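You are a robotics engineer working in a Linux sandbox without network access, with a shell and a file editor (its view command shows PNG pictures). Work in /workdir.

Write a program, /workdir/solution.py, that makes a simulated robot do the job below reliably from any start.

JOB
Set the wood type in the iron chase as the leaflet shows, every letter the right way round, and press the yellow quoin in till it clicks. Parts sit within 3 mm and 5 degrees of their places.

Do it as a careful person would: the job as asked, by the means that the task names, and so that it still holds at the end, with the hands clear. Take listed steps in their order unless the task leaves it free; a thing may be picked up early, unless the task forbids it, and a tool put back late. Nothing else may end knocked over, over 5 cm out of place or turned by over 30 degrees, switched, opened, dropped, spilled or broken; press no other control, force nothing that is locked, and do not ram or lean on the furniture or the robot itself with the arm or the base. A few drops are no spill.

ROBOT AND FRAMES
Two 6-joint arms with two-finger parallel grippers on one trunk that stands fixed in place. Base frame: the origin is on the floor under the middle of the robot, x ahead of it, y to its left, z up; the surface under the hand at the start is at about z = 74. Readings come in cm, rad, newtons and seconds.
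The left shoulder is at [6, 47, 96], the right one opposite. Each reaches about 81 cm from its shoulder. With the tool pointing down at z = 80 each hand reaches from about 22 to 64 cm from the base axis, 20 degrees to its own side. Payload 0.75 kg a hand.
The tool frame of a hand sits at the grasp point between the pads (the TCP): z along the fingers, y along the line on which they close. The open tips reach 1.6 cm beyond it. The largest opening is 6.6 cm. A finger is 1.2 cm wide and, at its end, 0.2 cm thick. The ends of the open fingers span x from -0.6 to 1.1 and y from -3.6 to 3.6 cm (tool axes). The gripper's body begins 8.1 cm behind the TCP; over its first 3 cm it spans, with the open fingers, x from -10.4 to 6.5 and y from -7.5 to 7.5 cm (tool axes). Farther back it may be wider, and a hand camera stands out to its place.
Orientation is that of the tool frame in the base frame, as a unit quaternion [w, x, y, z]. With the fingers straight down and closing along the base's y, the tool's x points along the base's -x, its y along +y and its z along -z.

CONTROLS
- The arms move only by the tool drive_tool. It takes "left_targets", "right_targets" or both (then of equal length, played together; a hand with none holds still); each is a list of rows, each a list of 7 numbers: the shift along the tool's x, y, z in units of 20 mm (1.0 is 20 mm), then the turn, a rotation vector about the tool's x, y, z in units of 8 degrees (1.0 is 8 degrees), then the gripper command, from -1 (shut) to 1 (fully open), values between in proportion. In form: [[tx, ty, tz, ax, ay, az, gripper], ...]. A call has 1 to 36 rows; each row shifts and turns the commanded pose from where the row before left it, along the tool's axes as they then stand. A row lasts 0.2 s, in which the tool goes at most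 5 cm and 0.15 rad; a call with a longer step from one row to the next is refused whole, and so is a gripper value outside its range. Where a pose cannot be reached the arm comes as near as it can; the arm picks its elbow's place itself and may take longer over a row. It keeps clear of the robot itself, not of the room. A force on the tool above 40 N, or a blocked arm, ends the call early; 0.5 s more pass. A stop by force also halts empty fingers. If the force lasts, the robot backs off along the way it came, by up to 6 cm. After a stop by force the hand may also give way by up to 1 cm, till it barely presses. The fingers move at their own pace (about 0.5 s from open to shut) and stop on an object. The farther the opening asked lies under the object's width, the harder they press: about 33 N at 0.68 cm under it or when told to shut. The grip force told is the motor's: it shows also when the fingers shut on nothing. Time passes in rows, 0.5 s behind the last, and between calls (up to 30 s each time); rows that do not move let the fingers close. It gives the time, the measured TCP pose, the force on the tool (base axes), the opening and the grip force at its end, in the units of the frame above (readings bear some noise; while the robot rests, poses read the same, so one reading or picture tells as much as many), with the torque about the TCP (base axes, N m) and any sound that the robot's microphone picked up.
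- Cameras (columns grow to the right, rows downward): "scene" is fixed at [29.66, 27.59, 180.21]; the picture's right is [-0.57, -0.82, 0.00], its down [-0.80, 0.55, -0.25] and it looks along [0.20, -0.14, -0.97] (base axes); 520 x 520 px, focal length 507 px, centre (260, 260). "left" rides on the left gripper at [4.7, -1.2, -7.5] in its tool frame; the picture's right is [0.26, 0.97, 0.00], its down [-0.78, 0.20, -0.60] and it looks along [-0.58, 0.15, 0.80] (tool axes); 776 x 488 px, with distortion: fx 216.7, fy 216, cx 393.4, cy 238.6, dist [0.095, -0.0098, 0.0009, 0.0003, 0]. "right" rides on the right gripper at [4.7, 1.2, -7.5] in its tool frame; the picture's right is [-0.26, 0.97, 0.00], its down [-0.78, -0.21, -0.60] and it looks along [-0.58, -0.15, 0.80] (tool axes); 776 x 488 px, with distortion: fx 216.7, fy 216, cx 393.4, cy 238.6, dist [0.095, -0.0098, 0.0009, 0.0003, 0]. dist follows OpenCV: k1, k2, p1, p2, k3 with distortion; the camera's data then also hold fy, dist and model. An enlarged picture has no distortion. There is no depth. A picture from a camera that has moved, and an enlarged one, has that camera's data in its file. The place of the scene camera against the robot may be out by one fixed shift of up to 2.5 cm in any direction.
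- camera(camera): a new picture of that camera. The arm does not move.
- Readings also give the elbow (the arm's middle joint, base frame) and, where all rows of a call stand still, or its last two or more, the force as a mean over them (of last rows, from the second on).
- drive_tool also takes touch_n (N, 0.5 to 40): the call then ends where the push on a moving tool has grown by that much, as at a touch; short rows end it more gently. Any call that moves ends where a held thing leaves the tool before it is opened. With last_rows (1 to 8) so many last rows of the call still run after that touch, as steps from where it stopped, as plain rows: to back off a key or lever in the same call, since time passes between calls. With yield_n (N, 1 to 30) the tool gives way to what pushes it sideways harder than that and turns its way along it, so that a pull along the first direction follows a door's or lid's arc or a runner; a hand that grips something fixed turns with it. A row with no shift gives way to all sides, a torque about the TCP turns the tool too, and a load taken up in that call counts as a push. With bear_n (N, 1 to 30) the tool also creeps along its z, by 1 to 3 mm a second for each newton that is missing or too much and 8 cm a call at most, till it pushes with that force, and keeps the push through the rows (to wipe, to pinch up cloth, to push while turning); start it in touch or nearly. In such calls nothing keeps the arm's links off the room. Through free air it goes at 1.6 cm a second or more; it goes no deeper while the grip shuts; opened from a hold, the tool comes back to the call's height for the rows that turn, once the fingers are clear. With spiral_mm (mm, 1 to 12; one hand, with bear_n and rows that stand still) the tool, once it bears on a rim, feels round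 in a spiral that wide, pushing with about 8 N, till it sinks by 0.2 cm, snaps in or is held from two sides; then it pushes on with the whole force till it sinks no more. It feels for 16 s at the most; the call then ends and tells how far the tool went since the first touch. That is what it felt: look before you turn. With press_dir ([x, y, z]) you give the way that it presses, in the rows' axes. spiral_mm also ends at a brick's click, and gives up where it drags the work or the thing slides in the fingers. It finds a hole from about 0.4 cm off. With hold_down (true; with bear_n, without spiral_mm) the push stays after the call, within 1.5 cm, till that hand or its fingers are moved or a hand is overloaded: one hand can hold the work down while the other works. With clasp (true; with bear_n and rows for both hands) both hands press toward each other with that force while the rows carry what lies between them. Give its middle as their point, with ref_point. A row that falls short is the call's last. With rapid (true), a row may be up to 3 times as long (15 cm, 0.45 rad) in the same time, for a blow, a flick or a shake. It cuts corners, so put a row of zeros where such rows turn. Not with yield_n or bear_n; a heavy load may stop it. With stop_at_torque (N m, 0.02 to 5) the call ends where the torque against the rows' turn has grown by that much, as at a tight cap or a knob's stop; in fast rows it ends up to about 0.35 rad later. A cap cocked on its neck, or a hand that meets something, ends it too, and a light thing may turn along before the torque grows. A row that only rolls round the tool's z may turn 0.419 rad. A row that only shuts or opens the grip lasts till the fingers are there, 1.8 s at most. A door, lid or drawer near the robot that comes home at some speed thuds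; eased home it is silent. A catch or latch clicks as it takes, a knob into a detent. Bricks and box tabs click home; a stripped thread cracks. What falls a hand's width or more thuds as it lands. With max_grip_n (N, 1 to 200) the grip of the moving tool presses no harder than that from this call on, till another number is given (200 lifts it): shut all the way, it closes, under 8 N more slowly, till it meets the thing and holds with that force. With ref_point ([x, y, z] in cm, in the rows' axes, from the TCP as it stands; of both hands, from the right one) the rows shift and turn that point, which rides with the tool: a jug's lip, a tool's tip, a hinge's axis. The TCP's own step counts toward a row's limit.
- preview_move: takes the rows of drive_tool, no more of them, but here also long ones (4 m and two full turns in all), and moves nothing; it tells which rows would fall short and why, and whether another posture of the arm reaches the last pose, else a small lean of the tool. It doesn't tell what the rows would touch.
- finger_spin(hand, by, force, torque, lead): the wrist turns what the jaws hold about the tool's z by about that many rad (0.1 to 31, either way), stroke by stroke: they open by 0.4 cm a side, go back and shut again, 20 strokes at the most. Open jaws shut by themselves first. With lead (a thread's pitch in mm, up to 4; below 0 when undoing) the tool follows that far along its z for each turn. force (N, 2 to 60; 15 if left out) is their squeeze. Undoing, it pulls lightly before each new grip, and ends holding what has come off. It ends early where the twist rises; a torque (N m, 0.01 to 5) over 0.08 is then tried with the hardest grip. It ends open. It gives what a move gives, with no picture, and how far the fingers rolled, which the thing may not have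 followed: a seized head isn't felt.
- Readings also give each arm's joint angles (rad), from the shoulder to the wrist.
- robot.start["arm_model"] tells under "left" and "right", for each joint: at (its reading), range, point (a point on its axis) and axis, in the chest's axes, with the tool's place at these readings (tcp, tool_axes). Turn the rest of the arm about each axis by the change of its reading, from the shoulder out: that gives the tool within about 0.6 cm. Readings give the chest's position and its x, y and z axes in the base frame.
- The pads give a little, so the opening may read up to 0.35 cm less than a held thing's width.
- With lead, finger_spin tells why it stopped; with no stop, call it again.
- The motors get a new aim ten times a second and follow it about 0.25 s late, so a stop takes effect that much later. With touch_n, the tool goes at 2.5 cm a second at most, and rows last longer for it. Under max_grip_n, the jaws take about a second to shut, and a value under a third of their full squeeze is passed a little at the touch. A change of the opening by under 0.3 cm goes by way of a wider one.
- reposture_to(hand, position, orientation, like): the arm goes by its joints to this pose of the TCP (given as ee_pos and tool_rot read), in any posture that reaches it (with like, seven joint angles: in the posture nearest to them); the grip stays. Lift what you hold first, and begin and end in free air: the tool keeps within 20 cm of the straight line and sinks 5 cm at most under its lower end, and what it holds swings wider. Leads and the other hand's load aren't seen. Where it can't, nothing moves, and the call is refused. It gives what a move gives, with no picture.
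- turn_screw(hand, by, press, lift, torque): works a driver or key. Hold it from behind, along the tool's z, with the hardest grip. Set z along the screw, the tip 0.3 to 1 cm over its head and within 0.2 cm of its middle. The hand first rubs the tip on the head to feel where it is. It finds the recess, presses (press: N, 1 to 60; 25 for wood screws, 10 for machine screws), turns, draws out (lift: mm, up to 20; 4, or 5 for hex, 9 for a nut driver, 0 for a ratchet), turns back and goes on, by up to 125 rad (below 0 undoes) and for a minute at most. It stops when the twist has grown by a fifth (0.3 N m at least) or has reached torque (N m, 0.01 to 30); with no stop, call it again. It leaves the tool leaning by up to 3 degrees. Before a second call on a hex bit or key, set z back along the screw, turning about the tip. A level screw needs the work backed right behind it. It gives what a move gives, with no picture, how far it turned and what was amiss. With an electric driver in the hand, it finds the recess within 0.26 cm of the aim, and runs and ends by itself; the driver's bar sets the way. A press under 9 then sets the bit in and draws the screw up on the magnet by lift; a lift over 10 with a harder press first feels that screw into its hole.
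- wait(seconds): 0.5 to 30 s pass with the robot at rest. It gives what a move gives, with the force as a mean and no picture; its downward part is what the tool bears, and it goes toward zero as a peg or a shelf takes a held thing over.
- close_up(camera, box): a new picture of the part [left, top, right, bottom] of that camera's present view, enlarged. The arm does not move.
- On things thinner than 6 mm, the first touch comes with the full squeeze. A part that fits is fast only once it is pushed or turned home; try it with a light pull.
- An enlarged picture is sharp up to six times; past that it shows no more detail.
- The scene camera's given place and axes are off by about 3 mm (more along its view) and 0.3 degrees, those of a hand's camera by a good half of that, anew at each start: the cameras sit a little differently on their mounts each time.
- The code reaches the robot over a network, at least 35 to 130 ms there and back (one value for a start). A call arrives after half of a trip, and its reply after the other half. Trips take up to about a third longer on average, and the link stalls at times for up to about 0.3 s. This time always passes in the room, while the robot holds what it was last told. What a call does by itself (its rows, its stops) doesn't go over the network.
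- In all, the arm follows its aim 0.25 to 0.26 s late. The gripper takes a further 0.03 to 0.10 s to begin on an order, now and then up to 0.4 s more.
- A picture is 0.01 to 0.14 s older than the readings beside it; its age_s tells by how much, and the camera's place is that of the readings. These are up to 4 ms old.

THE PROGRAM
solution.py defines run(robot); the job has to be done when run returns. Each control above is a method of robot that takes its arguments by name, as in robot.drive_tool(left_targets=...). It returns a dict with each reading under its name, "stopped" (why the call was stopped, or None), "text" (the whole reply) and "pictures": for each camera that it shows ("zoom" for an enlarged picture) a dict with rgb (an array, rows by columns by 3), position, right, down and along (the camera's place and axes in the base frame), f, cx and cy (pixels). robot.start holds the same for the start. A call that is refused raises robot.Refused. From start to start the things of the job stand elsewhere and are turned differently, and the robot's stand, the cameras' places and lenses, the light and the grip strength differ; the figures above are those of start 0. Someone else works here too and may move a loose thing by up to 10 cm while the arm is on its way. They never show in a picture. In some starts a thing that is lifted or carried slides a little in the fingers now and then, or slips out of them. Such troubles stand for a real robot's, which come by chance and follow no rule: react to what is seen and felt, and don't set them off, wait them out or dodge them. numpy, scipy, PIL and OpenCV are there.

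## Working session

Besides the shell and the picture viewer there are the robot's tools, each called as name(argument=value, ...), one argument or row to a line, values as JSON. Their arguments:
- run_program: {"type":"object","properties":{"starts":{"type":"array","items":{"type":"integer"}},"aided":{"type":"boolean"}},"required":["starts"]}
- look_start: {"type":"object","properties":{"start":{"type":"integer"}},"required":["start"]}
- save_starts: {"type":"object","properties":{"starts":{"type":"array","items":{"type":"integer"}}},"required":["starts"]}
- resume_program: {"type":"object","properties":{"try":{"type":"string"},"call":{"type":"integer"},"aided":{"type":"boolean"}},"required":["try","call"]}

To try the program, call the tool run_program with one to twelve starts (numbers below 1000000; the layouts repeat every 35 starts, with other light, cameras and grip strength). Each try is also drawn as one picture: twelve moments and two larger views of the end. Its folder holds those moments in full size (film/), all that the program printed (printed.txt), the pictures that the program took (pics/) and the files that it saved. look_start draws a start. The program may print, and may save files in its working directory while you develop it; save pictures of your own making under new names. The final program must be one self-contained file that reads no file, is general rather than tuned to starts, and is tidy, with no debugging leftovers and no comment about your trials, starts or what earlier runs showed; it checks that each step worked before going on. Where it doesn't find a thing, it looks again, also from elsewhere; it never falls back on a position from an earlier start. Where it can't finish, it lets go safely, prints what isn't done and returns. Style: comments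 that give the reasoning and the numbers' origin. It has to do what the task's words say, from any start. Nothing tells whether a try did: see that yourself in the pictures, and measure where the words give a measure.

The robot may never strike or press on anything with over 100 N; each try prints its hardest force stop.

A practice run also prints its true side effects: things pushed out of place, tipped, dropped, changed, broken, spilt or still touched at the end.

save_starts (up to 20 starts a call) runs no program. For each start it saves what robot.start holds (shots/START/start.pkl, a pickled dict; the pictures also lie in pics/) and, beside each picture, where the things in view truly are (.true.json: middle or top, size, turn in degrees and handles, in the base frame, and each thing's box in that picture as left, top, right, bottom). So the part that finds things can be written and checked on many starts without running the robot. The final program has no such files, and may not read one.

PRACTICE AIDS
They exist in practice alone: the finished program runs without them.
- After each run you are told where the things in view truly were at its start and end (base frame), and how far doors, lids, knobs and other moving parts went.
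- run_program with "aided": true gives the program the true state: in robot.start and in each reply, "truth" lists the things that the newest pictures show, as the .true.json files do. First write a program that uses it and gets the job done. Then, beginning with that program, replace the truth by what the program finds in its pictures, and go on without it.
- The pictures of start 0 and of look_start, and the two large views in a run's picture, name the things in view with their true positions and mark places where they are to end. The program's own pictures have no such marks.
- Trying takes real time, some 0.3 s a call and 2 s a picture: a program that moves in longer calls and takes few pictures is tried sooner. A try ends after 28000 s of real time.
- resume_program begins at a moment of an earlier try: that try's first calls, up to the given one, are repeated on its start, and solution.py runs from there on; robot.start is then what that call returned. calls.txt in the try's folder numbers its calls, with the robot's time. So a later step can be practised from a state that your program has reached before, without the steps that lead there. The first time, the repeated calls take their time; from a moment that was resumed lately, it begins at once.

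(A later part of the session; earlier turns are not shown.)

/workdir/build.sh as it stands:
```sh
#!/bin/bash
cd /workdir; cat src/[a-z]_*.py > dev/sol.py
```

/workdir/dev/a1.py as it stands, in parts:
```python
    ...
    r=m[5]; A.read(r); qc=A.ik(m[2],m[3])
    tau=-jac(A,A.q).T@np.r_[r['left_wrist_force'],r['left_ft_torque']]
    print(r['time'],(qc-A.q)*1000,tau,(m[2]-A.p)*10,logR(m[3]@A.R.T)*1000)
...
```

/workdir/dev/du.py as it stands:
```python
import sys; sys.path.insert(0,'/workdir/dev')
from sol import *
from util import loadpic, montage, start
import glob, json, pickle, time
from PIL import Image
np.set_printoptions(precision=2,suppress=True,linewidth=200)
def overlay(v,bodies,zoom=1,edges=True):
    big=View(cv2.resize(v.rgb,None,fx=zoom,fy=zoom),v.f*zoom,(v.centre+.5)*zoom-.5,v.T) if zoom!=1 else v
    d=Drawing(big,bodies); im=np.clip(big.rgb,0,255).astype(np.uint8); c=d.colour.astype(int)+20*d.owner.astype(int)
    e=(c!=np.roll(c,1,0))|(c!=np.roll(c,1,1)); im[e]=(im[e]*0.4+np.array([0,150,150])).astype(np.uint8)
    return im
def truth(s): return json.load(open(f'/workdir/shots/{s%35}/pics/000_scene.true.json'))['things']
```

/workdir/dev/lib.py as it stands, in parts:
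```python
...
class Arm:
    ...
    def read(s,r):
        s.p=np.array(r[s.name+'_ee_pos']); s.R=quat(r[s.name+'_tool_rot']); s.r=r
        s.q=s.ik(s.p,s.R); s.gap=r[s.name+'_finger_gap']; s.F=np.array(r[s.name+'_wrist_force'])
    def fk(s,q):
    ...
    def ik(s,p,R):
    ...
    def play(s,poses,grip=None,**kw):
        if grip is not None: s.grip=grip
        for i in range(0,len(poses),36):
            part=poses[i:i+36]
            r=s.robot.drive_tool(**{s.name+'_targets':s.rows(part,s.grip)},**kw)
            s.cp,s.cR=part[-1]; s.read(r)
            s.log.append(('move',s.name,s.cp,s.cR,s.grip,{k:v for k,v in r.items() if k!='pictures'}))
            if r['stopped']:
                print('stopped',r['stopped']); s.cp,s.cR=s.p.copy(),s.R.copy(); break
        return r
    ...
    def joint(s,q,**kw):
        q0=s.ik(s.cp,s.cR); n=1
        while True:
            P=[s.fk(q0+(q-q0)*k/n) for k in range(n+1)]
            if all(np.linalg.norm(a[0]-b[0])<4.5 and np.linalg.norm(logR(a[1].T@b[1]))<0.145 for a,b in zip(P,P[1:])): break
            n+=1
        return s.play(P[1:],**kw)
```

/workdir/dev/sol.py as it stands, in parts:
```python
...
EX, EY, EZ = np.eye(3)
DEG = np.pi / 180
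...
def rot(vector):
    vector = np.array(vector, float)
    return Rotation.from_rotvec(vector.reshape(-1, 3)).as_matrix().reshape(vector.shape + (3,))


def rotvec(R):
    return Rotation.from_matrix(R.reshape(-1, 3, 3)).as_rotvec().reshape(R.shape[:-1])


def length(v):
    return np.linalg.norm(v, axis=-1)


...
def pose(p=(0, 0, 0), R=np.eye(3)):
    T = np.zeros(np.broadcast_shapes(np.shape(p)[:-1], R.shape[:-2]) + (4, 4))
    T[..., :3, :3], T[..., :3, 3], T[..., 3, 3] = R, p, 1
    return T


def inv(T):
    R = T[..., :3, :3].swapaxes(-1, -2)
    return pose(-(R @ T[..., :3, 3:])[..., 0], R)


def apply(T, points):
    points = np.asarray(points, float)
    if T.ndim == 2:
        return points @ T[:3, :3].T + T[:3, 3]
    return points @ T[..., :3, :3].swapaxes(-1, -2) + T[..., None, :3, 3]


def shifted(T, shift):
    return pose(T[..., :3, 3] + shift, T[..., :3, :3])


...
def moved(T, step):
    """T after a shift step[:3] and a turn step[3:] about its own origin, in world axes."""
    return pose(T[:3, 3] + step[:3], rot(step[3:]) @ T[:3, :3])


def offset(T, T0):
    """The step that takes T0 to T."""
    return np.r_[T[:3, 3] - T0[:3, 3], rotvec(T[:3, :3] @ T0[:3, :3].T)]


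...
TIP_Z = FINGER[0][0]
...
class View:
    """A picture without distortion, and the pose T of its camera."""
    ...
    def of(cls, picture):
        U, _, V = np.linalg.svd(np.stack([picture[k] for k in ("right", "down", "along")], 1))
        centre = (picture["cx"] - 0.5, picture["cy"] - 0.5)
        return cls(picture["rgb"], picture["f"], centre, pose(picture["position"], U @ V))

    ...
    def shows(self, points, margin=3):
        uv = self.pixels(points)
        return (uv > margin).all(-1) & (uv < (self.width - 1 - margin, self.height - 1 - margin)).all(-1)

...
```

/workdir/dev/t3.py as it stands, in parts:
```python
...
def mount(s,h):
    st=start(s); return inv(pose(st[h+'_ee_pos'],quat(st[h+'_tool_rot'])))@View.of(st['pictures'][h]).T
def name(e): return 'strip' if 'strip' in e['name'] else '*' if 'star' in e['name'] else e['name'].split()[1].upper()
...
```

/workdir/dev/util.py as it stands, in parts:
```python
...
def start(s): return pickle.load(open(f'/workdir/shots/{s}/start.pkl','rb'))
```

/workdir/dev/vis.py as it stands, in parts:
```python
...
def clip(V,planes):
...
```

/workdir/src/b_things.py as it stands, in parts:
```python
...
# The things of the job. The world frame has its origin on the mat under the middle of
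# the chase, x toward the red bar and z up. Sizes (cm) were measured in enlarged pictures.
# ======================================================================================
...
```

```bash
cd /workdir; cat > dev/t6.py <<'E'
from du import *
import lib
out=pickle.load(open('dev/hv2.pkl','rb'))
class A(lib.Arm):
    def __init__(s,h): s.S=np.array([6,47. if h=='left' else -47,96])
if __name__=='__main__':
  for s in (5,24):
    T,o,L,hv=out[s]; log=[m for m in pickle.load(open(f'runs/008_start{s}/log.pkl','rb')) if m[0]=='pic']
    for (h,f,T0,Tv,M,q,sd),m in list(zip(hv,log))[:19 if s==5 else 11]:
        if q<.7: continue
        a=A(h); tr=pose(o)@Tv@inv(M); rd=T0@inv(M); qt=a.ik(tr[:3,3],tr[:3,:3]); qr=a.ik(rd[:3,3],rd[:3,:3]); qc=a.ik(m[6],m[7])
        print(s,h[0],'%8s'%m[2],qr,'true-read',np.round((qt-qr)*1000).astype(int),'read-cmd',np.round((qr-qc)*1000).astype(int),np.round((tr-rd)[:3,3]*10).astype(int))
E
python dev/t6.py
```

```text
5 l     pose [-0.44  0.24  2.23 -0.86  0.26 -1.21] true-read [  5  10 -15   1   7   8] read-cmd [  0 -17   1 -15   3  21] [ 4 -1  0]
5 l     pose [-0.51  0.3   1.98 -0.36  0.68 -1.82] true-read [  5   9 -17   6  11   5] read-cmd [  4 -15  -3  10   1  -8] [4 0 0]
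5 l    back1 [-0.51  0.3   2.   -0.37  0.68 -1.81] true-read [  5   9 -16   4  10   6] read-cmd [  7 -20  19   4   0   6] [4 0 0]
5 l   back-1 [-0.52  0.32  1.98 -0.36  0.68 -1.83] true-read [  5  10 -16   4  10   6] read-cmd [ -3   2  -1   5  -1 -12] [4 0 0]
5 l  dither1 [-0.51  0.32  1.99 -0.37  0.67 -1.82] true-read [  5   9 -16   5  10   5] read-cmd [ -1   0   8   2 -11  -4] [4 0 0]
5 l dither-1 [-0.51  0.31  1.99 -0.37  0.67 -1.81] true-read [  5   9 -16   5  10   6] read-cmd [  2  -4  11   3 -11   2] [4 0 0]
5 l     pose [-0.61  0.5   1.7  -0.28  0.55 -1.97] true-read [  4   8 -14   3   9   6] read-cmd [  5  -9  -4  17   4 -16] [3 0 0]
5 l     pose [-0.92  0.66  1.42  0.61  0.79 -2.7 ] true-read [ 8 -4  6 11 -7  0] read-cmd [ 1 -8 -4 11  8 -4] [4 3 1]
5 l     pose [-0.84  0.52  1.72  0.07  0.36  1.53] true-read [  3   9 -23 -23  18  28] read-cmd [ -6  -5 -13  19  14  -9] [ 3 -3  1]
5 l    back1 [-0.84  0.52  1.74  0.08  0.36  1.51] true-read [  3  10 -23 -25  18  30] read-cmd [ -2  -9  12  33   6 -27] [ 3 -3  0]
5 l   back-1 [-0.85  0.55  1.73  0.08  0.35  1.5 ] true-read [  3   9 -22 -24  17  29] read-cmd [ -7  24  -6  37   3 -33] [ 2 -3  1]
5 l  dither1 [-0.84  0.54  1.73  0.07  0.36  1.52] true-read [  3  10 -23 -25  17  30] read-cmd [ -4  12  -6  25  11 -20] [ 3 -3  1]
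5 l dither-1 [-0.84  0.53  1.73  0.08  0.36  1.51] true-read [  3  10 -23 -24  18  29] read-cmd [ -6   4   1  33  12 -28] [ 3 -3  1]
5 l     pose [-0.43  0.36  1.91 -0.67  0.65 -0.11] true-read [  4  12 -23   0  10   7] read-cmd [ -5 -13 -11  17   8 -21] [ 6 -1  1]
5 l     pose [-0.95  0.6   1.47  0.16  0.61  0.45] true-read [  5  12 -28 -15  14  22] read-cmd [ 0 -8 -6 15 12 -9] [ 4 -3  2]
5 l     pose [-0.23  0.33  1.95 -0.49  0.57 -1.87] true-read [  3   9 -15   4   8   4] read-cmd [ -2 -14  -1   1   6  -6] [3 0 0]
5 l     pose [-0.2   0.23  1.99 -0.12  0.77 -1.01] true-read [  4  11 -20   4   8   6] read-cmd [ -5 -15  -3 -12   2  -1] [5 1 1]
5 l     pose [-0.15  0.32  1.98  0.28  0.64  0.14] true-read [  1  13 -22  -7   5  12] read-cmd [ -6  -9  -8 -16   6  12] [ 6 -1  0]
24 l     pose [-0.63  0.41  1.96 -0.54  0.34 -1.72] true-read [ -4  19 -36  52  40 -19] read-cmd [ -1  -6  12  29 -10 -16] [ 1 -4 -2]
24 l     pose [-0.69  0.51  1.65 -0.29  0.81 -2.08] true-read [ -4  21 -38  39  41  -7] read-cmd [  4  -6  11  26  -3 -16] [ 3  0 -2]
24 l    back1 [-0.69  0.51  1.67 -0.29  0.8  -2.08] true-read [ -4  22 -40  39  42  -8] read-cmd [ 0 -3 26 28 -6 -8] [ 3  0 -2]
24 l   back-1 [-0.69  0.53  1.66 -0.29  0.79 -2.08] true-read [ -3  22 -40  38  41  -7] read-cmd [  0  17  16  23 -14 -16] [ 3  0 -2]
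24 l  dither1 [-0.69  0.52  1.66 -0.29  0.81 -2.08] true-read [ -4  22 -40  39  42  -7] read-cmd [  3   4  19  22  -4 -10] [ 3  0 -2]
24 l dither-1 [-0.7   0.52  1.66 -0.29  0.81 -2.08] true-read [ -3  23 -40  39  42  -7] read-cmd [ -3   6  15  23   0 -14] [ 3  0 -2]
24 l     pose [-0.75  0.73  1.3  -0.2   0.72 -2.2 ] true-read [ -4  26 -49  37  46  -5] read-cmd [ -1  -4  21  28 -11 -20] [ 3 -1 -3]
24 l     pose [-1.01  0.99  0.81  0.49  1.04 -2.76] true-read [ -1  14 -26  33  22   7] read-cmd [-5  0 18 19  3 -8] [5 2 2]
24 l     pose [-0.83  0.98  0.76  0.09  1.35 -0.94] true-read [  -7   52 -102   38   74    0] read-cmd [-3  8 -6 22  5  1] [5 0 0]
24 l     pose [-1.05  0.48  1.66  0.35  0.79  1.62] true-read [ -3  17 -27  38  32   0] read-cmd [ -6   2  10  28   3 -23] [6 0 0]
24 l    back1 [-1.05  0.48  1.68  0.36  0.79  1.63] true-read [ -3  16 -26  37  32   1] read-cmd [ -1   2  25  31   0 -14] [6 1 0]
```

```bash
cd /workdir; cat > src/e_kinematics.py <<'E'

# ======================================================================================
# The arm's geometry, worked out from robot.start["arm_model"]. The joints are: heading,
# shoulder, elbow, forearm roll, wrist pitch and tool roll.
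# ======================================================================================

SHOULDER = np.array([6.0, 47.0, 96.0])      # the left one; the right is its mirror image
UPPER_ARM, FOREARM, HAND_LENGTH = np.array([5.955, 0, 30.0]), 30.0, 19.98
JOINT_AXES = np.array([EZ, EY, EY, EZ, EY, EZ])
LINKS = np.array([0 * EZ, UPPER_ARM, FOREARM * EZ, 0 * EZ, 0 * EZ, HAND_LENGTH * EZ])
# The joints' ranges, less a margin for errors; a nearly straight elbow or wrist is hard to steer.
LOWEST, HIGHEST = np.array([-2.9, -1.7, 0.45, -1.9, -1.6, -2.95]), np.array([2.9, 1.17, 2.9, 1.9, 1.7, 2.95])
DOWN = np.diag([-1.0, 1.0, -1.0])


def chain(shoulder, q):
    """The tool's pose, and each joint's axis and a point on it."""
    R, p, axes, points = np.eye(3), shoulder, [], []
    for turn, axis, link in zip(rot(JOINT_AXES * q[:, None]), JOINT_AXES, LINKS):
        axes.append(R @ axis)
        points.append(p)
        R = R @ turn
        p = p + R @ link
    return pose(p, R), np.array(axes), np.array(points)


def joints_for(shoulder, T):
    """The joint angles, elbow up, for one tool pose or a stack. Out of reach the elbow is straight."""
    wrist = T[..., :3, 3] - T[..., :3, 2] * HAND_LENGTH - shoulder
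    upper, kink = length(UPPER_ARM), np.arctan2(UPPER_ARM[0], UPPER_ARM[2])
    bend = np.arccos(np.clip((length(wrist) ** 2 - upper ** 2 - FOREARM ** 2) / (2 * upper * FOREARM), -1, 1))
    heading = np.arctan2(wrist[..., 1], wrist[..., 0])
    pitch = (np.arctan2(length(wrist[..., :2]), wrist[..., 2])
             - np.arctan2(FOREARM * np.sin(bend), upper + FOREARM * np.cos(bend)))
    M = rot(-(pitch + bend)[..., None] * EY) @ rot(-heading[..., None] * EZ) @ T[..., :3, :3]
    # Of the wrist's two solutions, this is the one with the forearm rolled least.
    flip = np.where(M[..., 0, 2] < 0, -1, 1)
    return np.stack([heading, pitch - kink, bend + kink, np.arctan2(flip * M[..., 1, 2], flip * M[..., 0, 2]),
                     flip * np.arccos(np.clip(M[..., 2, 2], -1, 1)),
                     np.arctan2(flip * M[..., 2, 1], -flip * M[..., 2, 0])], -1)


def weight_torques(axes, points, tool):
    """Roughly the torque (N m) of the arm's own weight on each joint."""
    masses = ((1.2, (points[1] + points[2]) / 2, 2), (1.0, (points[2] + points[3]) / 2, 3),
              (1.0, tool[:3, 3] - 13 * tool[:3, 2], 6))
    return sum(0.0981 * mass * (np.cross(middle - points, -EZ) * axes).sum(1) * (np.arange(6) < carriers)
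               for mass, middle, carriers in masses)

E
./build.sh; cat > dev/t7.py <<'E'
from du import *
from scipy.optimize import least_squares
out=pickle.load(open('dev/hv2.pkl','rb'))
def model(x,S,q,M):
    T,ax,pt=chain(S,q); tau=weight_torques(ax,pt,T)
    T=chain(S,q+x[:6]+x[6:12]*tau)[0]
    return pose(x[12:15],rot(x[21:24]))@T@pose(x[15:18],rot(x[18:21]))@M
sig=np.r_[[.03]*6,1e-6,.005,.005,.02,.02,1e-6,[1]*3,[.17]*3,[.003]*3,[.003]*3]
for s,(T,o,L,hv) in out.items():
    for hand in ('left','right'):
        S=SHOULDER*(1,1 if hand=='left' else -1,1); D=[]
        for h,f,T0,Tv,M,q,sd in hv:
            if q>.72 and h==hand and all(length(Tv[:3,3]+o-d[1][:3,3])>1 for d in D): D.append((joints_for(S,T0@inv(M)),pose(o)@Tv,M))
        if len(D)<7: continue
        w=np.array([.02]*3+[.001]*3)
        def f(x): return np.r_[np.concatenate([offset(model(x*sig,S,q,M),Tv)/w for q,Tv,M in D]),x]
        r=least_squares(f,np.zeros(24)); x=r.x*sig; e=r.fun[:-24].reshape(-1,6)*w
        print(s,hand[0],len(D),'rms mm',np.round(np.sqrt((e[:,:3]**2).mean(0))*10,1),'mrad',np.round(np.sqrt((e[:,3:]**2).mean(0))*1000,1),'off',np.round(x[:6]*1000).astype(int),'k',np.round(x[7:11]*1000,1),'b',x[12:15],np.round(x[21:]*1000).astype(int),'m',x[15:18],np.round(x[18:21]*1000).astype(int))
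E
python dev/t7.py
```

```text
0 l 13 rms mm [0.1 0.2 0.2] mrad [0.9 0.5 0.5] off [-10   2   5  30 -31 -31] k [ 0.4 -2.2 -1.1  0.9] b [ 0.26  0.07 -0.16] [ 4 -6  0] m [ 0.11  0.04 -0.35] [ 1 -2  0]
4 l 8 rms mm [0.2 0.4 1. ] mrad [1.9 2.5 0.8] off [  7 -24  14 -41 -18   9] k [  1.8  -2.7   1.  -31.1] b [-0.34  0.48  0.14] [0 3 0] m [ 0.05 -0.04  0.16] [3 1 0]
5 l 11 rms mm [0.5 0.6 0.2] mrad [1.3 1.5 0.8] off [-2 -3 -8  1  7  3] k [-0.1  1.2 -1.5 -1.7] b [ 0.29 -0.02  0.05] [-1  1  0] m [-0.21  0.02  0.15] [ 3 -4  0]
5 r 12 rms mm [0.5 0.5 0.3] mrad [1.8 2.5 1.1] off [  5 -12  14 -26 -39 -38] k [ 0.5  0.6 22.1 -2.1] b [-0.06  0.13  0.28] [ 0 -3  0] m [ 0.06 -0.04  0.11] [1 0 0]
15 l 12 rms mm [0.1 0.1 0.2] mrad [0.8 0.5 0.5] off [  2   2   6 -10  19 -38] k [ 0.2 -2.  -2.8  0.8] b [0.88 0.05 0.04] [ 1 -3  0] m [-0.05 -0.14 -0.06] [1 0 0]
15 r 12 rms mm [0.2 0.2 0.1] mrad [0.6 0.6 0.4] off [ -9  -1   8  24   8 -27] k [ 0.3 -1.6  0.9  1.2] b [ 0.69 -0.37  0.07] [-1 -4  0] m [-0.22  0.05 -0.11] [-2 -1  0]
20 l 12 rms mm [0.2 0.5 0.7] mrad [1.9 1.3 2.4] off [ -4   1 -12  12  72 -24] k [-0.   0.6  6.7 -6.4] b [ 0.82 -0.17  0.2 ] [-2  7  0] m [-0.22 -0.15 -0.01] [-2 -2  0]
20 r 8 rms mm [0.7 0.3 0.7] mrad [1.8 1.9 0.7] off [ -7 -13  47  25  31  22] k [  1.1 -10.2   5.2   6. ] b [ 1.38 -0.65  0.3 ] [-3 -2  0] m [ 0.19 -0.04 -0.1 ] [-3 -1  0]
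24 l 12 rms mm [0.2 0.2 0.2] mrad [0.7 1.  0.9] off [-11  10  -7  36  24 -10] k [-0.1 -0.5  0.9  1.3] b [ 0.84 -0.11  0.09] [ 1 -3  0] m [-0.04 -0.1  -0.01] [0 2 0]
24 r 11 rms mm [0.1 0.1 0.1] mrad [0.5 0.4 0.5] off [-2 -2  4 -3 36 10] k [ 0.1 -0.9  3.1 -0.1] b [ 0.95 -0.26  0.18] [-2 -1  0] m [0.02 0.16 0.14] [1 0 0]
26 l 13 rms mm [0.2 0.2 0.2] mrad [1.  0.9 1.1] off [ 26  -6   3 -77  31  12] k [ 0.4 -1.3 -1.5  2.2] b [0.58 0.58 0.14] [-3  2  0] m [ 0.07 -0.05 -0.18] [2 0 0]
29 l 13 rms mm [0.2 0.2 0.3] mrad [0.7 1.2 0.5] off [-11   5   7  41   1  18] k [ 0.4 -1.   5.1  3. ] b [ 1.11  0.4  -0.02] [ 2 -9 -1] m [-0.06  0.12  0.16] [1 1 0]
29 r 13 rms mm [0.2 0.2 0.2] mrad [0.7 0.8 0.9] off [  37    6   -7 -124   46   11] k [ 0.  -0.5  2.3 -5. ] b [ 1.11  0.01 -0.43] [-9 -4  1] m [-0.01 -0.07 -0.39] [0 1 0]
```

```bash
cd /workdir; cat > src/f_arm.py <<'E'

# ======================================================================================
# Driving an arm. Two things stand between an order and the fingertips. The joints stick
# within a band about their aim, which the readings show. And the fingertips aren't where
# they are read, which the hand's camera shows.
# ======================================================================================

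STIFFNESS = np.array([80.0, 80.0, 80.0, 10.0, 10.0, 10.0])      # N m per rad
STICKING = np.array([4.0, 13.0, 10.0, 4.0, 4.0, 5.0]) * 1e-3    # half that band, in rad
FULL_GAP = 6.6
HAND_BOX = [120, 20, 660, 400]      # the part of a hand camera's view with the fingers and what lies ahead
# Expected errors of: the joints' zeros, their sag for each N m, the robot's place in the
# world (the scene camera may be 2.5 cm out), and the camera's place on the hand.
EXPECTED = np.r_[0.015, 0.015, 0.02, 0.06, 0.04, 0.03, 1e-5, 1e-3, 2e-3, 3e-3, 3e-3, 1e-5,
                 1.5, 1.5, 0.5, 0.006, 0.006, 0.008, 0.2, 0.2, 0.2, 0.003, 0.003, 0.003]


class Halted(Exception):
    """The robot ended a move early."""


def read_pose(reply, hand):
    return pose(reply[hand + "_ee_pos"], Rotation.from_quat(np.roll(reply[hand + "_tool_rot"], -1)).as_matrix())


def between(T0, T1, stride):
    """Poses on the straight way from T0 to T1, stride cm or a matching turn apart."""
    step = offset(T1, T0)
    n = int(max(length(step[:3]), 20 * length(step[3:])) / stride) + 1
    return [moved(T0, step * k / n) for k in range(1, n + 1)]


class Arm:
    def __init__(self, robot, name):
        self.robot, self.name, self.side = robot, name, 1 if name == "left" else -1
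        self.shoulder = SHOULDER * (1, self.side, 1)
        self.ordered = read_pose(robot.start, name)
        self.mount = inv(self.ordered) @ View.of(robot.start["pictures"][name]).T
        self.base, self.errors, self.doubt = pose(), np.zeros(24), np.diag(EXPECTED ** 2)
        self.sag, self.sticking, self.heading = np.zeros(6), STICKING.copy(), np.zeros(6)
        self.opening = FULL_GAP
        self.read(robot.start)

    def read(self, reply):
        self.q = joints_for(self.shoulder, read_pose(reply, self.name))
        self.gap, self.force = reply[self.name + "_finger_gap"], np.array(reply[self.name + "_wrist_force"])
        self.reply = reply

    # ---- where the hand truly is -----------------------------------------------------

    def slip(self, q):
        """By how much the joints' true angles exceed their readings q."""
        tool, axes, points = chain(self.shoulder, q)
        return self.errors[:6] + self.errors[6:12] * weight_torques(axes, points, tool)

    @property
    def stand(self):
        return moved(self.base, self.errors[12:18])

    def tool_at(self, q):
        return self.stand @ chain(self.shoulder, q + self.slip(q))[0]

    @property
    def tool(self):
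        return self.tool_at(self.q)

    @property
    def lens(self):
        """The camera's pose in the tool's frame."""
        return moved(self.mount, self.errors[18:])

    def joints(self, T):
        """The readings at which the tool truly has the pose T."""
        q = joints_for(self.shoulder, inv(self.stand) @ T)
        return q - self.slip(q)

    def reaches(self, T):
        """Which of these poses are within the joints' ranges."""
        q = joints_for(self.shoulder, inv(self.stand) @ T)
        read = q - self.errors[:6]
        return ((np.minimum(q, read) > LOWEST) & (np.maximum(q, read) < HIGHEST)).all(-1)

    def photograph(self):
        """A view from the hand's camera, posed as well as the calibration so far allows."""
        view = View.of(self.robot.close_up(camera=self.name, box=HAND_BOX)["pictures"]["zoom"])
        self.q = joints_for(self.shoulder, view.T @ inv(self.mount))
        view.T = self.tool @ self.lens
        return view

    def camera_slopes(self):
        """How the camera's pose changes with each of the errors."""
        tool, axes, points = chain(self.shoulder, self.q + self.slip(self.q))
        torques, stand = weight_torques(axes, points, tool), self.stand
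        eye, axes, points = (stand @ tool @ self.lens)[:3, 3], axes @ stand[:3, :3].T, apply(stand, points)
        by_joints = np.c_[np.cross(axes, eye - points), axes].T
        by_stand = np.block([[np.eye(3), np.cross(np.eye(3), eye - stand[:3, 3]).T], [np.zeros((3, 3)), np.eye(3)]])
        return np.hstack([by_joints, by_joints * torques, by_stand, np.kron(np.eye(2), (stand @ tool)[:3, :3])])

    def learn(self, slopes, surprise, covariance):
        """One step of a Kalman filter on the errors."""
        gain = self.doubt @ slopes.T @ np.linalg.inv(slopes @ self.doubt @ slopes.T + covariance)
        self.errors = self.errors + gain @ surprise
        self.doubt = self.doubt - gain @ slopes @ self.doubt
        self.doubt = (self.doubt + self.doubt.T) / 2

    # ---- moving ----------------------------------------------------------------------

    def send(self, aims, **options):
        """Plays joint aims as rows, with steps between where the rows would be too long."""
        rows, poses, grip = [], [self.ordered], 2 * self.opening / FULL_GAP - 1
        last = joints_for(self.shoulder, self.ordered)
        for aim in aims:
            for n in itertools.count(1):
                more = [chain(self.shoulder, last + (aim - last) * k / n)[0] for k in range(1, n + 1)]
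                steps = [inv(a) @ b for a, b in zip(poses[-1:] + more, more)]
                steps = np.array([np.r_[T[:3, 3], rotvec(T[:3, :3])] for T in steps])
                if length(steps[:, :3]).max() < 4.5 and length(steps[:, 3:]).max() < 0.145:
                    break
            rows += [[*map(float, step / np.repeat((2, 8 * DEG), 3)), grip] for step in steps]
            poses, last = poses + more, aim
        for first in range(0, len(rows), 36):
            reply = self.robot.drive_tool(**{self.name + "_targets": rows[first:first + 36]}, **options)
            self.ordered = poses[min(first + 36, len(rows))]
            self.read(reply)
            if reply["stopped"]:
                self.ordered = read_pose(reply, self.name)
                raise Halted(reply["stopped"])

    def follow(self, path, force=None, free=True, **options):
        """Leads the joints through the readings in path. Each joint is aimed past its goal by the
        width it sticks, and against its sag. force (N, world axes) is added at the fingertips.
        After a move that nothing hindered (free), the sag and that width are corrected."""
        aims, last, start = [], self.q, self.q
        for q in path:
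            self.heading = np.where(np.abs(q - last) > 2e-4, np.sign(q - last), self.heading)
            aims.append(q + self.heading * self.sticking - self.sag)
            last = q
        if force is not None:
            tool, axes, points = chain(self.shoulder, last)
            arms = (apply(tool, TIP_Z * EZ) - points) / 100
            give = (np.cross(arms, force) * axes).sum(1) / STIFFNESS
            aims = [aim + give * (k + 1) / len(aims) for k, aim in enumerate(aims)]
        self.send(aims + aims[-1:], **options)
        if free:
            self.sag += np.clip(self.q - last, -0.03, 0.03)
        return start

E
./build.sh; cat > dev/x1.py <<'E'
from du import *
def run(robot):
    log=[]; rng=np.random.default_rng(1)
    A=Arm(robot,'left')
    def rec(tag,q): log.append((tag,q,A.q.copy(),joints_for(A.shoulder,A.ordered),A.force,A.reply['left_ft_torque'],A.reply['time'],A.heading.copy()))
    def line(T,stride,tag):
        path=[A.joints(X) for X in between(A.tool,T,stride)]; A.follow(path); rec(tag,path[-1])
    for k in range(5):
        while True:
            T=pose((rng.uniform(38,58),rng.uniform(0,25),88),rot(EX*-rng.uniform(0,.5))@rot(EZ*np.pi/2)@DOWN)
            if A.reaches(T) and A.reaches(shifted(T,-5*EZ)): break
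        q=A.joints(T); A.follow([A.q+(q-A.q)*t for t in (.3,.6,.8,.93,1)]); rec('far',q)
        for i in range(3): line(T,1,'fix')
        A.read(robot.wait(seconds=3)); rec('wait',q)
        for d in ((0,0,-3),(0,0,-1),(0,.5,0),(.4,0,0),(0,0,-1),(0,-.5,0),(-.1,0,0),(0,0,.2)):
            T=shifted(T,d); line(T,1,'d%s'%(d,)); line(T,1,'fix')
        A.send([A.q-A.sag]*2); rec('centre',A.joints(T)); A.read(robot.wait(seconds=3)); rec('wait',A.joints(T))
    pickle.dump(log,open('log.pkl','wb'))
    T=pose((40,20,90),rot(EZ*np.pi/2)@DOWN)
    r=robot.reposture_to(hand='left',position=[40,20,90],orientation=[float(x) for x in np.roll(Rotation.from_matrix(T[:3,:3]).as_quat(),1)]); A.read(r); A.ordered=T
    print(r['text'][:150]); q=joints_for(A.shoulder,T); print('lag',(A.q-q)*1000)
    for sg in (1,-1):
        A.send([q+sg*.05,q,q]); print('lag',(A.q-q)*1000)
    print('sag',A.sag*1000, r['left_tool_rot'])
E
cat > solution.py <<'E'
import sys; sys.path.insert(0,'/workdir/dev')
import x1
def run(robot): x1.run(robot)
E
```

```text
(no output)
```

run_program(
  starts=[5,24],
)

```text
start 5: the program ran to its end; ended at 158 s after 118 calls; force stops 0; side effects: none; picture: runs/009_start5/film.png
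truly, at the start (base frame, cm): letter m block middle [35.9, -13.1, 76.1], turned 115.0 degrees; letter e block middle [62.2, -22.4, 75.2], turned -43.0 degrees; letter r block middle [55.0, 45.1, 76.1], turned -61.0 degrees; letter r block middle [46.5, -21.8, 75.2], turned 46.0 degrees; letter y block middle [63.3, 14.1, 75.2], turned 79.0 degrees; spacing strip middle [37.6, 55.4, 74.6], turned -26.0 degrees; star ornament middle [36.8, -0.4, 76.1], turned -138.0 degrees; letter a block middle [52.7, -14.2, 76.1], turned 101.0 degrees; letter n block middle [60.9, -4.8, 75.7], turned -172.0 degrees; letter d block middle [45.9, 34.7, 76.1], turned -43.0 degrees; star ornament middle [36.7, 29.3, 76.1], turned 178.0 degrees; spacing strip middle [44.5, -5.8, 75.5], turned 75.0 degrees; letter b block middle [31.3, 42.3, 76.1], turned 161.0 degrees; letter r block middle [58.1, -13.1, 76.1], turned -107.0 degrees; letter i block middle [53.6, 32.2, 76.1], turned -7.0 degrees; letter g block middle [40.3, 45.7, 76.1], turned -94.0 degrees
truly, at the end (base frame, cm): letter m block middle [35.9, -13.1, 76.1], turned 115.0 degrees; letter e block middle [62.2, -22.4, 75.2], turned -43.0 degrees; letter r block middle [55.0, 45.1, 76.1], turned -61.0 degrees; letter r block middle [46.5, -21.8, 75.2], turned 46.0 degrees; letter y block middle [63.3, 14.1, 75.2], turned 79.0 degrees; spacing strip middle [37.6, 55.4, 74.6], turned -26.0 degrees; star ornament middle [36.8, -0.4, 76.1], turned -138.0 degrees; letter a block middle [52.7, -14.2, 76.1], turned 101.0 degrees; letter n block middle [60.9, -4.8, 75.7], turned -172.0 degrees; letter d block middle [45.9, 34.7, 76.1], turned -43.0 degrees; star ornament middle [36.7, 29.3, 76.1], turned 178.0 degrees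; spacing strip middle [44.5, -5.8, 75.5], turned 75.0 degrees; letter b block middle [31.3, 42.3, 76.1], turned 161.0 degrees; letter r block middle [58.1, -13.1, 76.1], turned -107.0 degrees; letter i block middle [53.6, 32.2, 76.1], turned -7.0 degrees; letter g block middle [40.3, 45.7, 76.1], turned -94.0 degrees
time: 155.0
left_ee_pos: [39.69, 19.98, 88.68]
left_tool_rot: [-0.004, -0.706, 0.708, 0.016]
left_wrist_force: [3.8, -3.5, -1.8]
left_ft_torque: [0.03
lag [-2.82 31.02 -0.82 -4.74  2.51  1.99]
lag [ 5.34 26.63 22.78  0.16  0.95 10.93]
lag [-6.25  4.47  4.24  0.23 -6.72 -7.76]
sag [ -1.22  17.48 -16.55  15.1   13.41  -6.6 ] [-0.004, -0.706, 0.708, 0.016]

start 24: the program ran to its end; ended at 162 s after 118 calls; force stops 0; side effects: none; picture: runs/009_start24/film.png
truly, at the start (base frame, cm): letter m block middle [43.8, -34.4, 75.2], turned 14.0 degrees; letter e block middle [60.6, -21.3, 75.7], turned 90.0 degrees; letter r block middle [44.1, 25.8, 76.1], turned 94.0 degrees; letter r block middle [38.6, -12.7, 76.1], turned -5.0 degrees; letter y block middle [56.2, -13.1, 76.1], turned -19.0 degrees; spacing strip middle [35.6, 0.7, 75.5], turned 84.0 degrees; star ornament middle [68.0, -17.6, 75.2], turned -12.0 degrees; letter a block middle [45.8, -17.1, 76.1], turned -31.0 degrees; letter n block middle [54.8, -27.7, 75.7], turned -69.0 degrees; letter d block middle [63.6, 19.2, 75.2], turned 179.0 degrees; star ornament middle [64.8, 10.3, 75.2], turned 151.0 degrees; spacing strip middle [31.5, -16.0, 75.5], turned -90.0 degrees; letter b block middle [31.8, 12.5, 76.1], turned 17.0 degrees; letter r block middle [46.6, -24.2, 76.1], turned 138.0 degrees; letter i block middle [58.6, -8.1, 76.1], turned -82.0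 degrees; letter g block middle [59.0, 32.5, 76.1], turned -3.0 degrees
truly, at the end (base frame, cm): letter m block middle [43.8, -34.4, 75.2], turned 14.0 degrees; letter e block middle [60.6, -21.3, 75.7], turned 90.0 degrees; letter r block middle [44.1, 25.8, 76.1], turned 94.0 degrees; letter r block middle [38.6, -12.7, 76.1], turned -5.0 degrees; letter y block middle [56.2, -13.1, 76.1], turned -19.0 degrees; spacing strip middle [35.6, 0.7, 75.5], turned 84.0 degrees; star ornament middle [68.0, -17.6, 75.2], turned -12.0 degrees; letter a block middle [45.8, -17.1, 76.1], turned -31.0 degrees; letter n block middle [54.8, -27.7, 75.7], turned -69.0 degrees; letter d block middle [63.6, 19.2, 75.2], turned 179.0 degrees; star ornament middle [64.8, 10.3, 75.2], turned 151.0 degrees; spacing strip middle [31.5, -16.0, 75.5], turned -90.0 degrees; letter b block middle [31.8, 12.5, 76.1], turned 17.0 degrees; letter r block middle [46.6, -24.2, 76.1], turned 138.0 degrees; letter i block middle [58.6, -8.1, 76.1], turned -82.0 degrees; letter g block middle [59.0, 32.5, 76.1], turned -3.0 degrees
time: 159.0
left_ee_pos: [39.67, 19.95, 88.71]
left_tool_rot: [-0.004, -0.707, 0.708, 0.015]
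left_wrist_force: [4.4, -3.4, -0.6]
left_ft_torque: [-0.0
lag [-3.53 29.47  0.53 -5.04  0.69 -0.01]
lag [-0.78 27.36 24.51  1.75 -3.72  4.13]
lag [-5.04 -0.55  7.82 -1.47 -1.09 -7.27]
sag [-0.23 11.41 15.   18.82 -0.72 -1.25] [-0.004, -0.707, 0.708, 0.015]
```

```bash
cd /workdir; cat > dev/y1.py <<'E'
from du import *
for s in sys.argv[1:]:
    log=pickle.load(open(f'runs/{s}/log.pkl','rb'))
    for tag,q,r,c,F,Tq,t,h in log[:46]:
        e=offset(chain(SHOULDER,r)[0],chain(SHOULDER,q)[0])
        print('%-14s'%tag.replace(' ',''),'err',*['%3d'%x for x in (r-q)*1000],'| lag',*['%3d'%x for x in (r-c)*1000],'|',''.join('-0+'[int(x)+1] for x in h),'mm',*['%4.1f'%x for x in e[:3]*10])
E
python dev/y1.py 009_start5
```

```text
far            err  -1  10  -9  -1   4   3 | lag  -5  -2   0   2   8   8 | ++---- mm  0.6 -1.5 -2.5
fix            err   1  -5  15   3  -8  -4 | lag  -3  18  -3  -1   0   3 | +-++-- mm -1.8  2.8 -1.8
fix            err   1   2  -8  -4   8   2 | lag   5  -5   7   1   0  -4 | -+--++ mm  0.5 -0.6  1.2
fix            err   0   0   1   6  -4   0 | lag   5  20 -10   0   4   6 | --++-- mm  0.8  0.9 -0.4
wait           err   0  -1   3   6  -4   0 | lag   4  19  -8   0   3   5 | --++-- mm  0.4  0.9 -0.2
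d(0,0,-3)      err  -1   0  -2  -2   3  -4 | lag   3  -4 -13   5   7  -8 | -++--+ mm -0.5 -1.1  0.5
fix            err   0   0   0   1   0   4 | lag  -3  21 -13   0   8  -4 | +-++-+ mm  0.1  0.5  0.0
d(0,0,-1)      err   0  -6   8  -4 -10   2 | lag   5 -11  -4   2  -1   7 | -++--- mm -0.3 -0.3  0.7
fix            err   0   1  -2   3   5  -1 | lag   5  -9  12  -2  -3   6 | -+-++- mm -0.1  0.7  0.1
d(0,0.5,0)     err  -1   0   4  -3  -9  -3 | lag  -3  16  -2   2  -5  -7 | +-+--+ mm -0.3 -1.0 -1.1
fix            err   1   0 -15   3  19   4 | lag  -2  16   1  -2   6  -2 | +--+++ mm  1.6  0.5  4.0
d(0.4,0,0)     err   0  -2   3  -2 -13   0 | lag  -2 -12   4   3   1   7 | ++---- mm  1.6 -1.2  0.7
fix            err   1   3   1  -1   7  -1 | lag  -1  -9   6  -5   0   5 | ++-++- mm -2.0  1.3 -2.0
d(0,0,-1)      err   1  -2   7   1  -3   5 | lag   8 -12  -6  -4   4   1 | -+++-+ mm -0.9  1.5 -0.6
fix            err   0   2  -1  -6   4   0 | lag   8  -9  12  -2   1  10 | -+--+- mm -0.9 -0.4 -0.7
d(0,-0.5,0)    err  -2   0   0  12  -2  -1 | lag   6  -9  11   1  -1   9 | -+-++- mm  0.9  0.5  0.0
fix            err  -2   0   4  -7  -1   0 | lag  -4  15  -3   1  -2   0 | +-+-++ mm -2.4 -1.6 -0.9
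d(-0.1,0,0)    err   2   1   0   6   0   0 | lag  -1  17  -4   0   6   8 | +-++-- mm  1.0  2.1 -0.7
fix            err   2   0   0  -7  -3   0 | lag   8  17  -5   0   2  -2 | --+--+ mm  0.6 -0.5  0.0
d(0,0,0.2)     err   0  -1  -4   7   3   0 | lag   8  16   9   0  -1  -1 | ---+++ mm  1.7  0.8  2.1
fix            err  -2   0   5  -5  -2  -3 | lag   6 -10  -4   3   3   4 | -++--- mm -2.1 -1.0 -1.2
centre         err  -2   1   4  -5   3  -4 | lag   2   4   4   0   5   0 | -++--- mm -3.0 -0.8 -1.6
wait           err  -2   1   1  -5   3  -2 | lag   2   4   1  -1   6   1 | -++--- mm -2.3 -1.1 -1.0
far            err  -2  11 -21   0  17  -4 | lag   4   0  -5   3  12   0 | -+--+- mm -0.8 -1.2 -0.4
fix            err   2  11  -3  -2  -3   5 | lag   0  38 -29   1  17  -3 | +-+--+ mm  1.1  0.7 -5.8
fix            err   0  -8  13   7  -6   3 | lag   7  30 -15   0   2  10 | --+++- mm  0.3  1.9  0.3
fix            err  -1  -7   0  -1  -1  -7 | lag   6  -2   3   6   1   2 | -+--+- mm  0.3 -1.3  4.6
wait           err   0  -6  -1  -3  -2  -6 | lag   6  -2   3   4   0   3 | -+--+- mm  0.4 -1.8  4.7
d(0,0,-3)      err  -1   0   1  -5  -3   0 | lag  -2  -1 -14   1   5  -6 | +++--+ mm -0.6 -1.5 -0.6
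fix            err   0   0 -22   7  14   0 | lag  -1  24 -17   0  12   2 | +--++- mm  2.8  0.1  6.6
d(0,0,-1)      err   0   2  18  -2  -8   2 | lag   7   0 -18   6  11  -4 | -++--+ mm -2.5  1.9 -7.3
fix            err   0   3 -16   4   9  -5 | lag   6  30 -15   2  13   0 | ---++- mm  1.7 -0.5  2.8
d(0,0.5,0)     err  -2   2  14  -1 -11   0 | lag  -3  32 -20   9   9 -10 | +-+--+ mm -2.4 -0.5 -5.8
fix            err   1   1 -13   0  13   5 | lag  -2  33 -13   0  14  -5 | +--+++ mm  0.9  0.2  3.4
d(0.4,0,0)     err  -1  -9  17   2 -13   0 | lag  -4  -2   4   3   1   3 | ++-++- mm -0.6  0.0  0.4
fix            err   0   8 -15  -8   9   0 | lag  -3   6 -11   3  10  -5 | ++--++ mm  0.2 -1.6  0.3
d(0,0,-1)      err   0  -3  10   9 -10   0 | lag   5   2 -20   4   8  -6 | -+++-+ mm  1.0  2.0 -1.7
fix            err   0   6 -19  -5  14   0 | lag   5   9 -20   6  14  -6 | -+--++ mm  0.5 -1.4  2.2
d(0,-0.5,0)    err   0  -3   3   3  -7   4 | lag   5   6 -16   2  15   7 | -+-+-- mm  1.2  0.0  1.0
fix            err   0   0   1  -3   6  -4 | lag  -2   6 -15   6  14   3 | ++--+- mm -1.9  0.1 -0.8
d(-0.1,0,0)    err   0   3   9   4  -9  -5 | lag   5  36 -25   3  12 -11 | --++-+ mm -0.1  1.7 -5.4
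fix            err   0  -3   0  -6   3   2 | lag   5  32  -6   4   8  -9 | ----++ mm -1.0 -1.4  2.8
d(0,0,0.2)     err   0   0 -10   5   7   2 | lag  -3   6 -17   1  16   3 | ++-++- mm  1.1 -0.3  3.0
fix            err   0  -1  33  -3 -23  -2 | lag  -4   5  -3   5   0   0 | +++--- mm -3.0  1.3 -9.3
centre         err   1   1  28  -4 -14  -1 | lag   1  20  -1   1   5  -2 | +++--- mm -3.4  2.3 -9.4
wait           err   0  -1  29  -4 -15  -1 | lag   0  18   0   1   4  -2 | +++--- mm -3.4  2.0 -8.4
```

```bash
cd /workdir; cat > dev/x1.py <<'E'
from du import *
def run(robot):
    log=[]
    A=Arm(robot,'left')
    def rec(tag): log.append((tag,A.q.copy(),joints_for(A.shoulder,A.ordered),A.force,A.reply['left_ft_torque'],A.reply['time'],A.reply['left_joint angles']))
    T=pose((50,12,86),rot(EX*-.3)@rot(EZ*np.pi/2)@DOWN); q=A.joints(T); A.send([q,q,q]); rec(('start',0))
    for j in (2,1,4,0,3,5):
        e=np.eye(6)[j]*1e-3; big=j in (1,2)
        seq=np.r_[0:37:3,36:-37:-3,-36:1:3] if big else np.r_[0:17:2,16:-17:-2,-16:1:2]
        for a in seq: A.send([q+a*e]); rec(('stair',j))
        for a in (40,-40,20,-20,15,-15,25,-25,0) if big else (20,-20,10,-10,6,-6,0): A.send([q+a*e]); rec(('jump',j))
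        if big:
            last=0
            for a in (40,-40,20,-20,15,-15,25,-25,0):
                A.send([q+x*e for x in np.linspace(last,a,7)[1:]]); rec(('ramp',j)); last=a
    pickle.dump(log,open('log.pkl','wb'))
E
cat > dev/y1.py <<'E'
from du import *
log=pickle.load(open(f'runs/{sys.argv[1]}/log.pkl','rb')); q0=log[0][2]; print(q0)
for j in (2,1,4,0,3,5):
    for k in ('stair','jump','ramp'):
        L=[x for x in log if x[0]==(k,j)]
        if not L: continue
        print(j,k,' '.join('%.0f:%.0f'%((x[2]-q0)[j]*1000,(x[1]-q0)[j]*1000) for x in L))
        if j in (2,) and k!='ramp':
            for i in (1,4): print('     other',i,' '.join('%.0f'%((x[1]-q0)[i]*1000) for x in L))
            print('     reported',' '.join('%.0f'%((x[6][3]-log[0][6][3])*1000) for x in L))
E
```

```text
(no output)
```

run_program(
  starts=[5],
)

```text
start 5: the program ran to its end; ended at 271 s after 307 calls; force stops 0; side effects: none; picture: runs/010_start5/film.png
truly, at the start (base frame, cm): letter m block middle [35.9, -13.1, 76.1], turned 115.0 degrees; letter e block middle [62.2, -22.4, 75.2], turned -43.0 degrees; letter r block middle [55.0, 45.1, 76.1], turned -61.0 degrees; letter r block middle [46.5, -21.8, 75.2], turned 46.0 degrees; letter y block middle [63.3, 14.1, 75.2], turned 79.0 degrees; spacing strip middle [37.6, 55.4, 74.6], turned -26.0 degrees; star ornament middle [36.8, -0.4, 76.1], turned -138.0 degrees; letter a block middle [52.7, -14.2, 76.1], turned 101.0 degrees; letter n block middle [60.9, -4.8, 75.7], turned -172.0 degrees; letter d block middle [45.9, 34.7, 76.1], turned -43.0 degrees; star ornament middle [36.7, 29.3, 76.1], turned 178.0 degrees; spacing strip middle [44.5, -5.8, 75.5], turned 75.0 degrees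; letter b block middle [31.3, 42.3, 76.1], turned 161.0 degrees; letter r block middle [58.1, -13.1, 76.1], turned -107.0 degrees; letter i block middle [53.6, 32.2, 76.1], turned -7.0 degrees; letter g block middle [40.3, 45.7, 76.1], turned -94.0 degrees
truly, at the end (base frame, cm): letter m block middle [35.9, -13.1, 76.1], turned 115.0 degrees; letter e block middle [62.2, -22.4, 75.2], turned -43.0 degrees; letter r block middle [55.0, 45.1, 76.1], turned -61.0 degrees; letter r block middle [46.5, -21.8, 75.2], turned 46.0 degrees; letter y block middle [63.3, 14.1, 75.2], turned 79.0 degrees; spacing strip middle [37.6, 55.4, 74.6], turned -26.0 degrees; star ornament middle [36.8, -0.4, 76.1], turned -138.0 degrees; letter a block middle [52.7, -14.2, 76.1], turned 101.0 degrees; letter n block middle [60.9, -4.8, 75.7], turned -172.0 degrees; letter d block middle [45.9, 34.7, 76.1], turned -43.0 degrees; star ornament middle [36.7, 29.3, 76.1], turned 178.0 degrees; spacing strip middle [44.5, -5.8, 75.5], turned 75.0 degrees; letter b block middle [31.3, 42.3, 76.1], turned 161.0 degrees; letter r block middle [58.1, -13.1, 76.1], turned -107.0 degrees; letter i block middle [53.6, 32.2, 76.1], turned -7.0 degrees; letter g block middle [40.3, 45.7, 76.1], turned -94.0 degrees
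```

```bash
cd /workdir; python dev/y1.py 010_start5
```

```text
[-0.58  0.72  1.17 -0.28  1.1  -2.05]
2 stair 0:-4 3:-4 6:-4 9:-3 12:-3 15:-3 18:6 21:14 24:12 27:15 30:16 33:18 36:27 36:27 33:29 30:23 27:20 24:20 21:19 18:19 15:16 12:7 9:2 6:0 3:-5 0:-6 -3:-6 -6:-5 -9:-9 -12:-21 -15:-19 -18:-22 -21:-21 -24:-23 -27:-26 -30:-32 -33:-38 -36:-40 -36:-38 -33:-39 -30:-42 -27:-33 -24:-30 -21:-29 -18:-29 -15:-20 -12:-20 -9:-14 -6:-17 -3:-15 0:-10
     other 1 2 2 2 1 2 2 2 2 3 2 1 2 3 3 2 5 4 4 3 4 4 3 5 4 4 5 5 4 4 6 4 5 5 6 6 4 6 6 4 5 7 5 6 7 7 5 5 4 7 7 6
     other 4 9 4 4 3 12 13 3 -3 3 10 9 6 1 0 2 13 17 9 10 10 9 12 8 9 13 10 8 4 8 16 5 8 5 4 6 10 9 12 9 7 9 1 -3 6 4 -3 2 -2 4 5 3
     reported 0 -1 0 0 0 0 9 16 16 16 16 20 30 30 30 28 25 23 21 21 18 7 6 2 -1 -1 -3 -3 -7 -17 -19 -19 -19 -21 -22 -33 -36 -38 -40 -40 -38 -31 -28 -26 -24 -19 -19 -15 -14 -12 -8
2 jump 40:18 -40:-39 20:11 -20:-5 15:7 -15:-17 25:11 -25:-24 0:-3
     other 1 6 5 6 6 6 5 6 7 5
     other 4 7 4 0 -3 -2 5 5 9 -2
     reported 21 -40 13 -3 9 -15 14 -19 -3
2 ramp 40:32 -40:-42 20:1 -20:-26 15:-9 -15:-26 25:4 -25:-35 0:-21
1 stair 0:9 3:9 6:8 9:10 12:13 15:12 18:17 21:21 24:24 27:26 30:27 33:29 36:32 36:34 33:34 30:31 27:32 24:32 21:32 18:33 15:34 12:34 9:33 6:33 3:31 0:26 -3:25 -6:23 -9:19 -12:18 -15:15 -18:15 -21:6 -24:5 -27:1 -30:-0 -33:-3 -36:-6 -36:-9 -33:-11 -30:-11 -27:-12 -24:-11 -21:-13 -18:-12 -15:-11 -12:-10 -9:-12 -6:-11 -3:-11 0:-6
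1 jump 40:33 -40:-12 20:11 -20:4 15:8 -15:12 25:15 -25:-6 0:-7
1 ramp 40:35 -40:-9 20:14 -20:3 15:9 -15:9 25:18 -25:0 0:-1
4 stair 0:-9 2:-9 4:-4 6:5 8:6 10:6 12:1 14:6 16:9 16:9 14:9 12:9 10:11 8:11 6:6 4:7 2:3 0:7 -2:-7 -4:-4 -6:-8 -8:-2 -10:-11 -12:-16 -14:-14 -16:-14 -16:-14 -14:-14 -12:-14 -10:-15 -8:-9 -6:-9 -4:-10 -2:-12 0:-2
4 jump 20:12 -20:-18 10:0 -10:-6 6:1 -6:0 0:-5
0 stair 0:-3 2:-3 4:-3 6:-0 8:1 10:3 12:4 14:4 16:5 16:6 14:6 12:6 10:7 8:6 6:6 4:6 2:3 0:2 -2:-1 -4:-0 -6:-3 -8:-5 -10:-7 -12:-9 -14:-10 -16:-12 -16:-12 -14:-12 -12:-12 -10:-13 -8:-13 -6:-13 -4:-13 -2:-12 0:-8
0 jump 20:11 -20:-22 10:7 -10:-5 6:-2 -6:-4 0:-5
3 stair 0:3 2:7 4:7 6:7 8:7 10:7 12:15 14:16 16:19 16:19 14:19 12:19 10:15 8:15 6:15 4:15 2:12 0:8 -2:8 -4:7 -6:8 -8:3 -10:2 -12:-9 -14:-9 -16:-11 -16:-10 -14:-10 -12:-10 -10:-6 -8:-4 -6:-4 -4:1 -2:1 0:1
3 jump 20:21 -20:-11 10:13 -10:1 6:6 -6:4 0:2
5 stair 0:-1 2:-1 4:-1 6:-0 8:-0 10:-0 12:-0 14:-0 16:4 16:4 14:4 12:4 10:4 8:4 6:4 4:4 2:4 0:4 -2:3 -4:3 -6:3 -8:3 -10:-8 -12:-8 -14:-8 -16:-9 -16:-8 -14:-8 -12:-7 -10:-7 -8:-6 -6:-9 -4:-9 -2:-9 0:-5
5 jump 20:10 -20:-13 10:1 -10:2 6:2 -6:3 0:1
```

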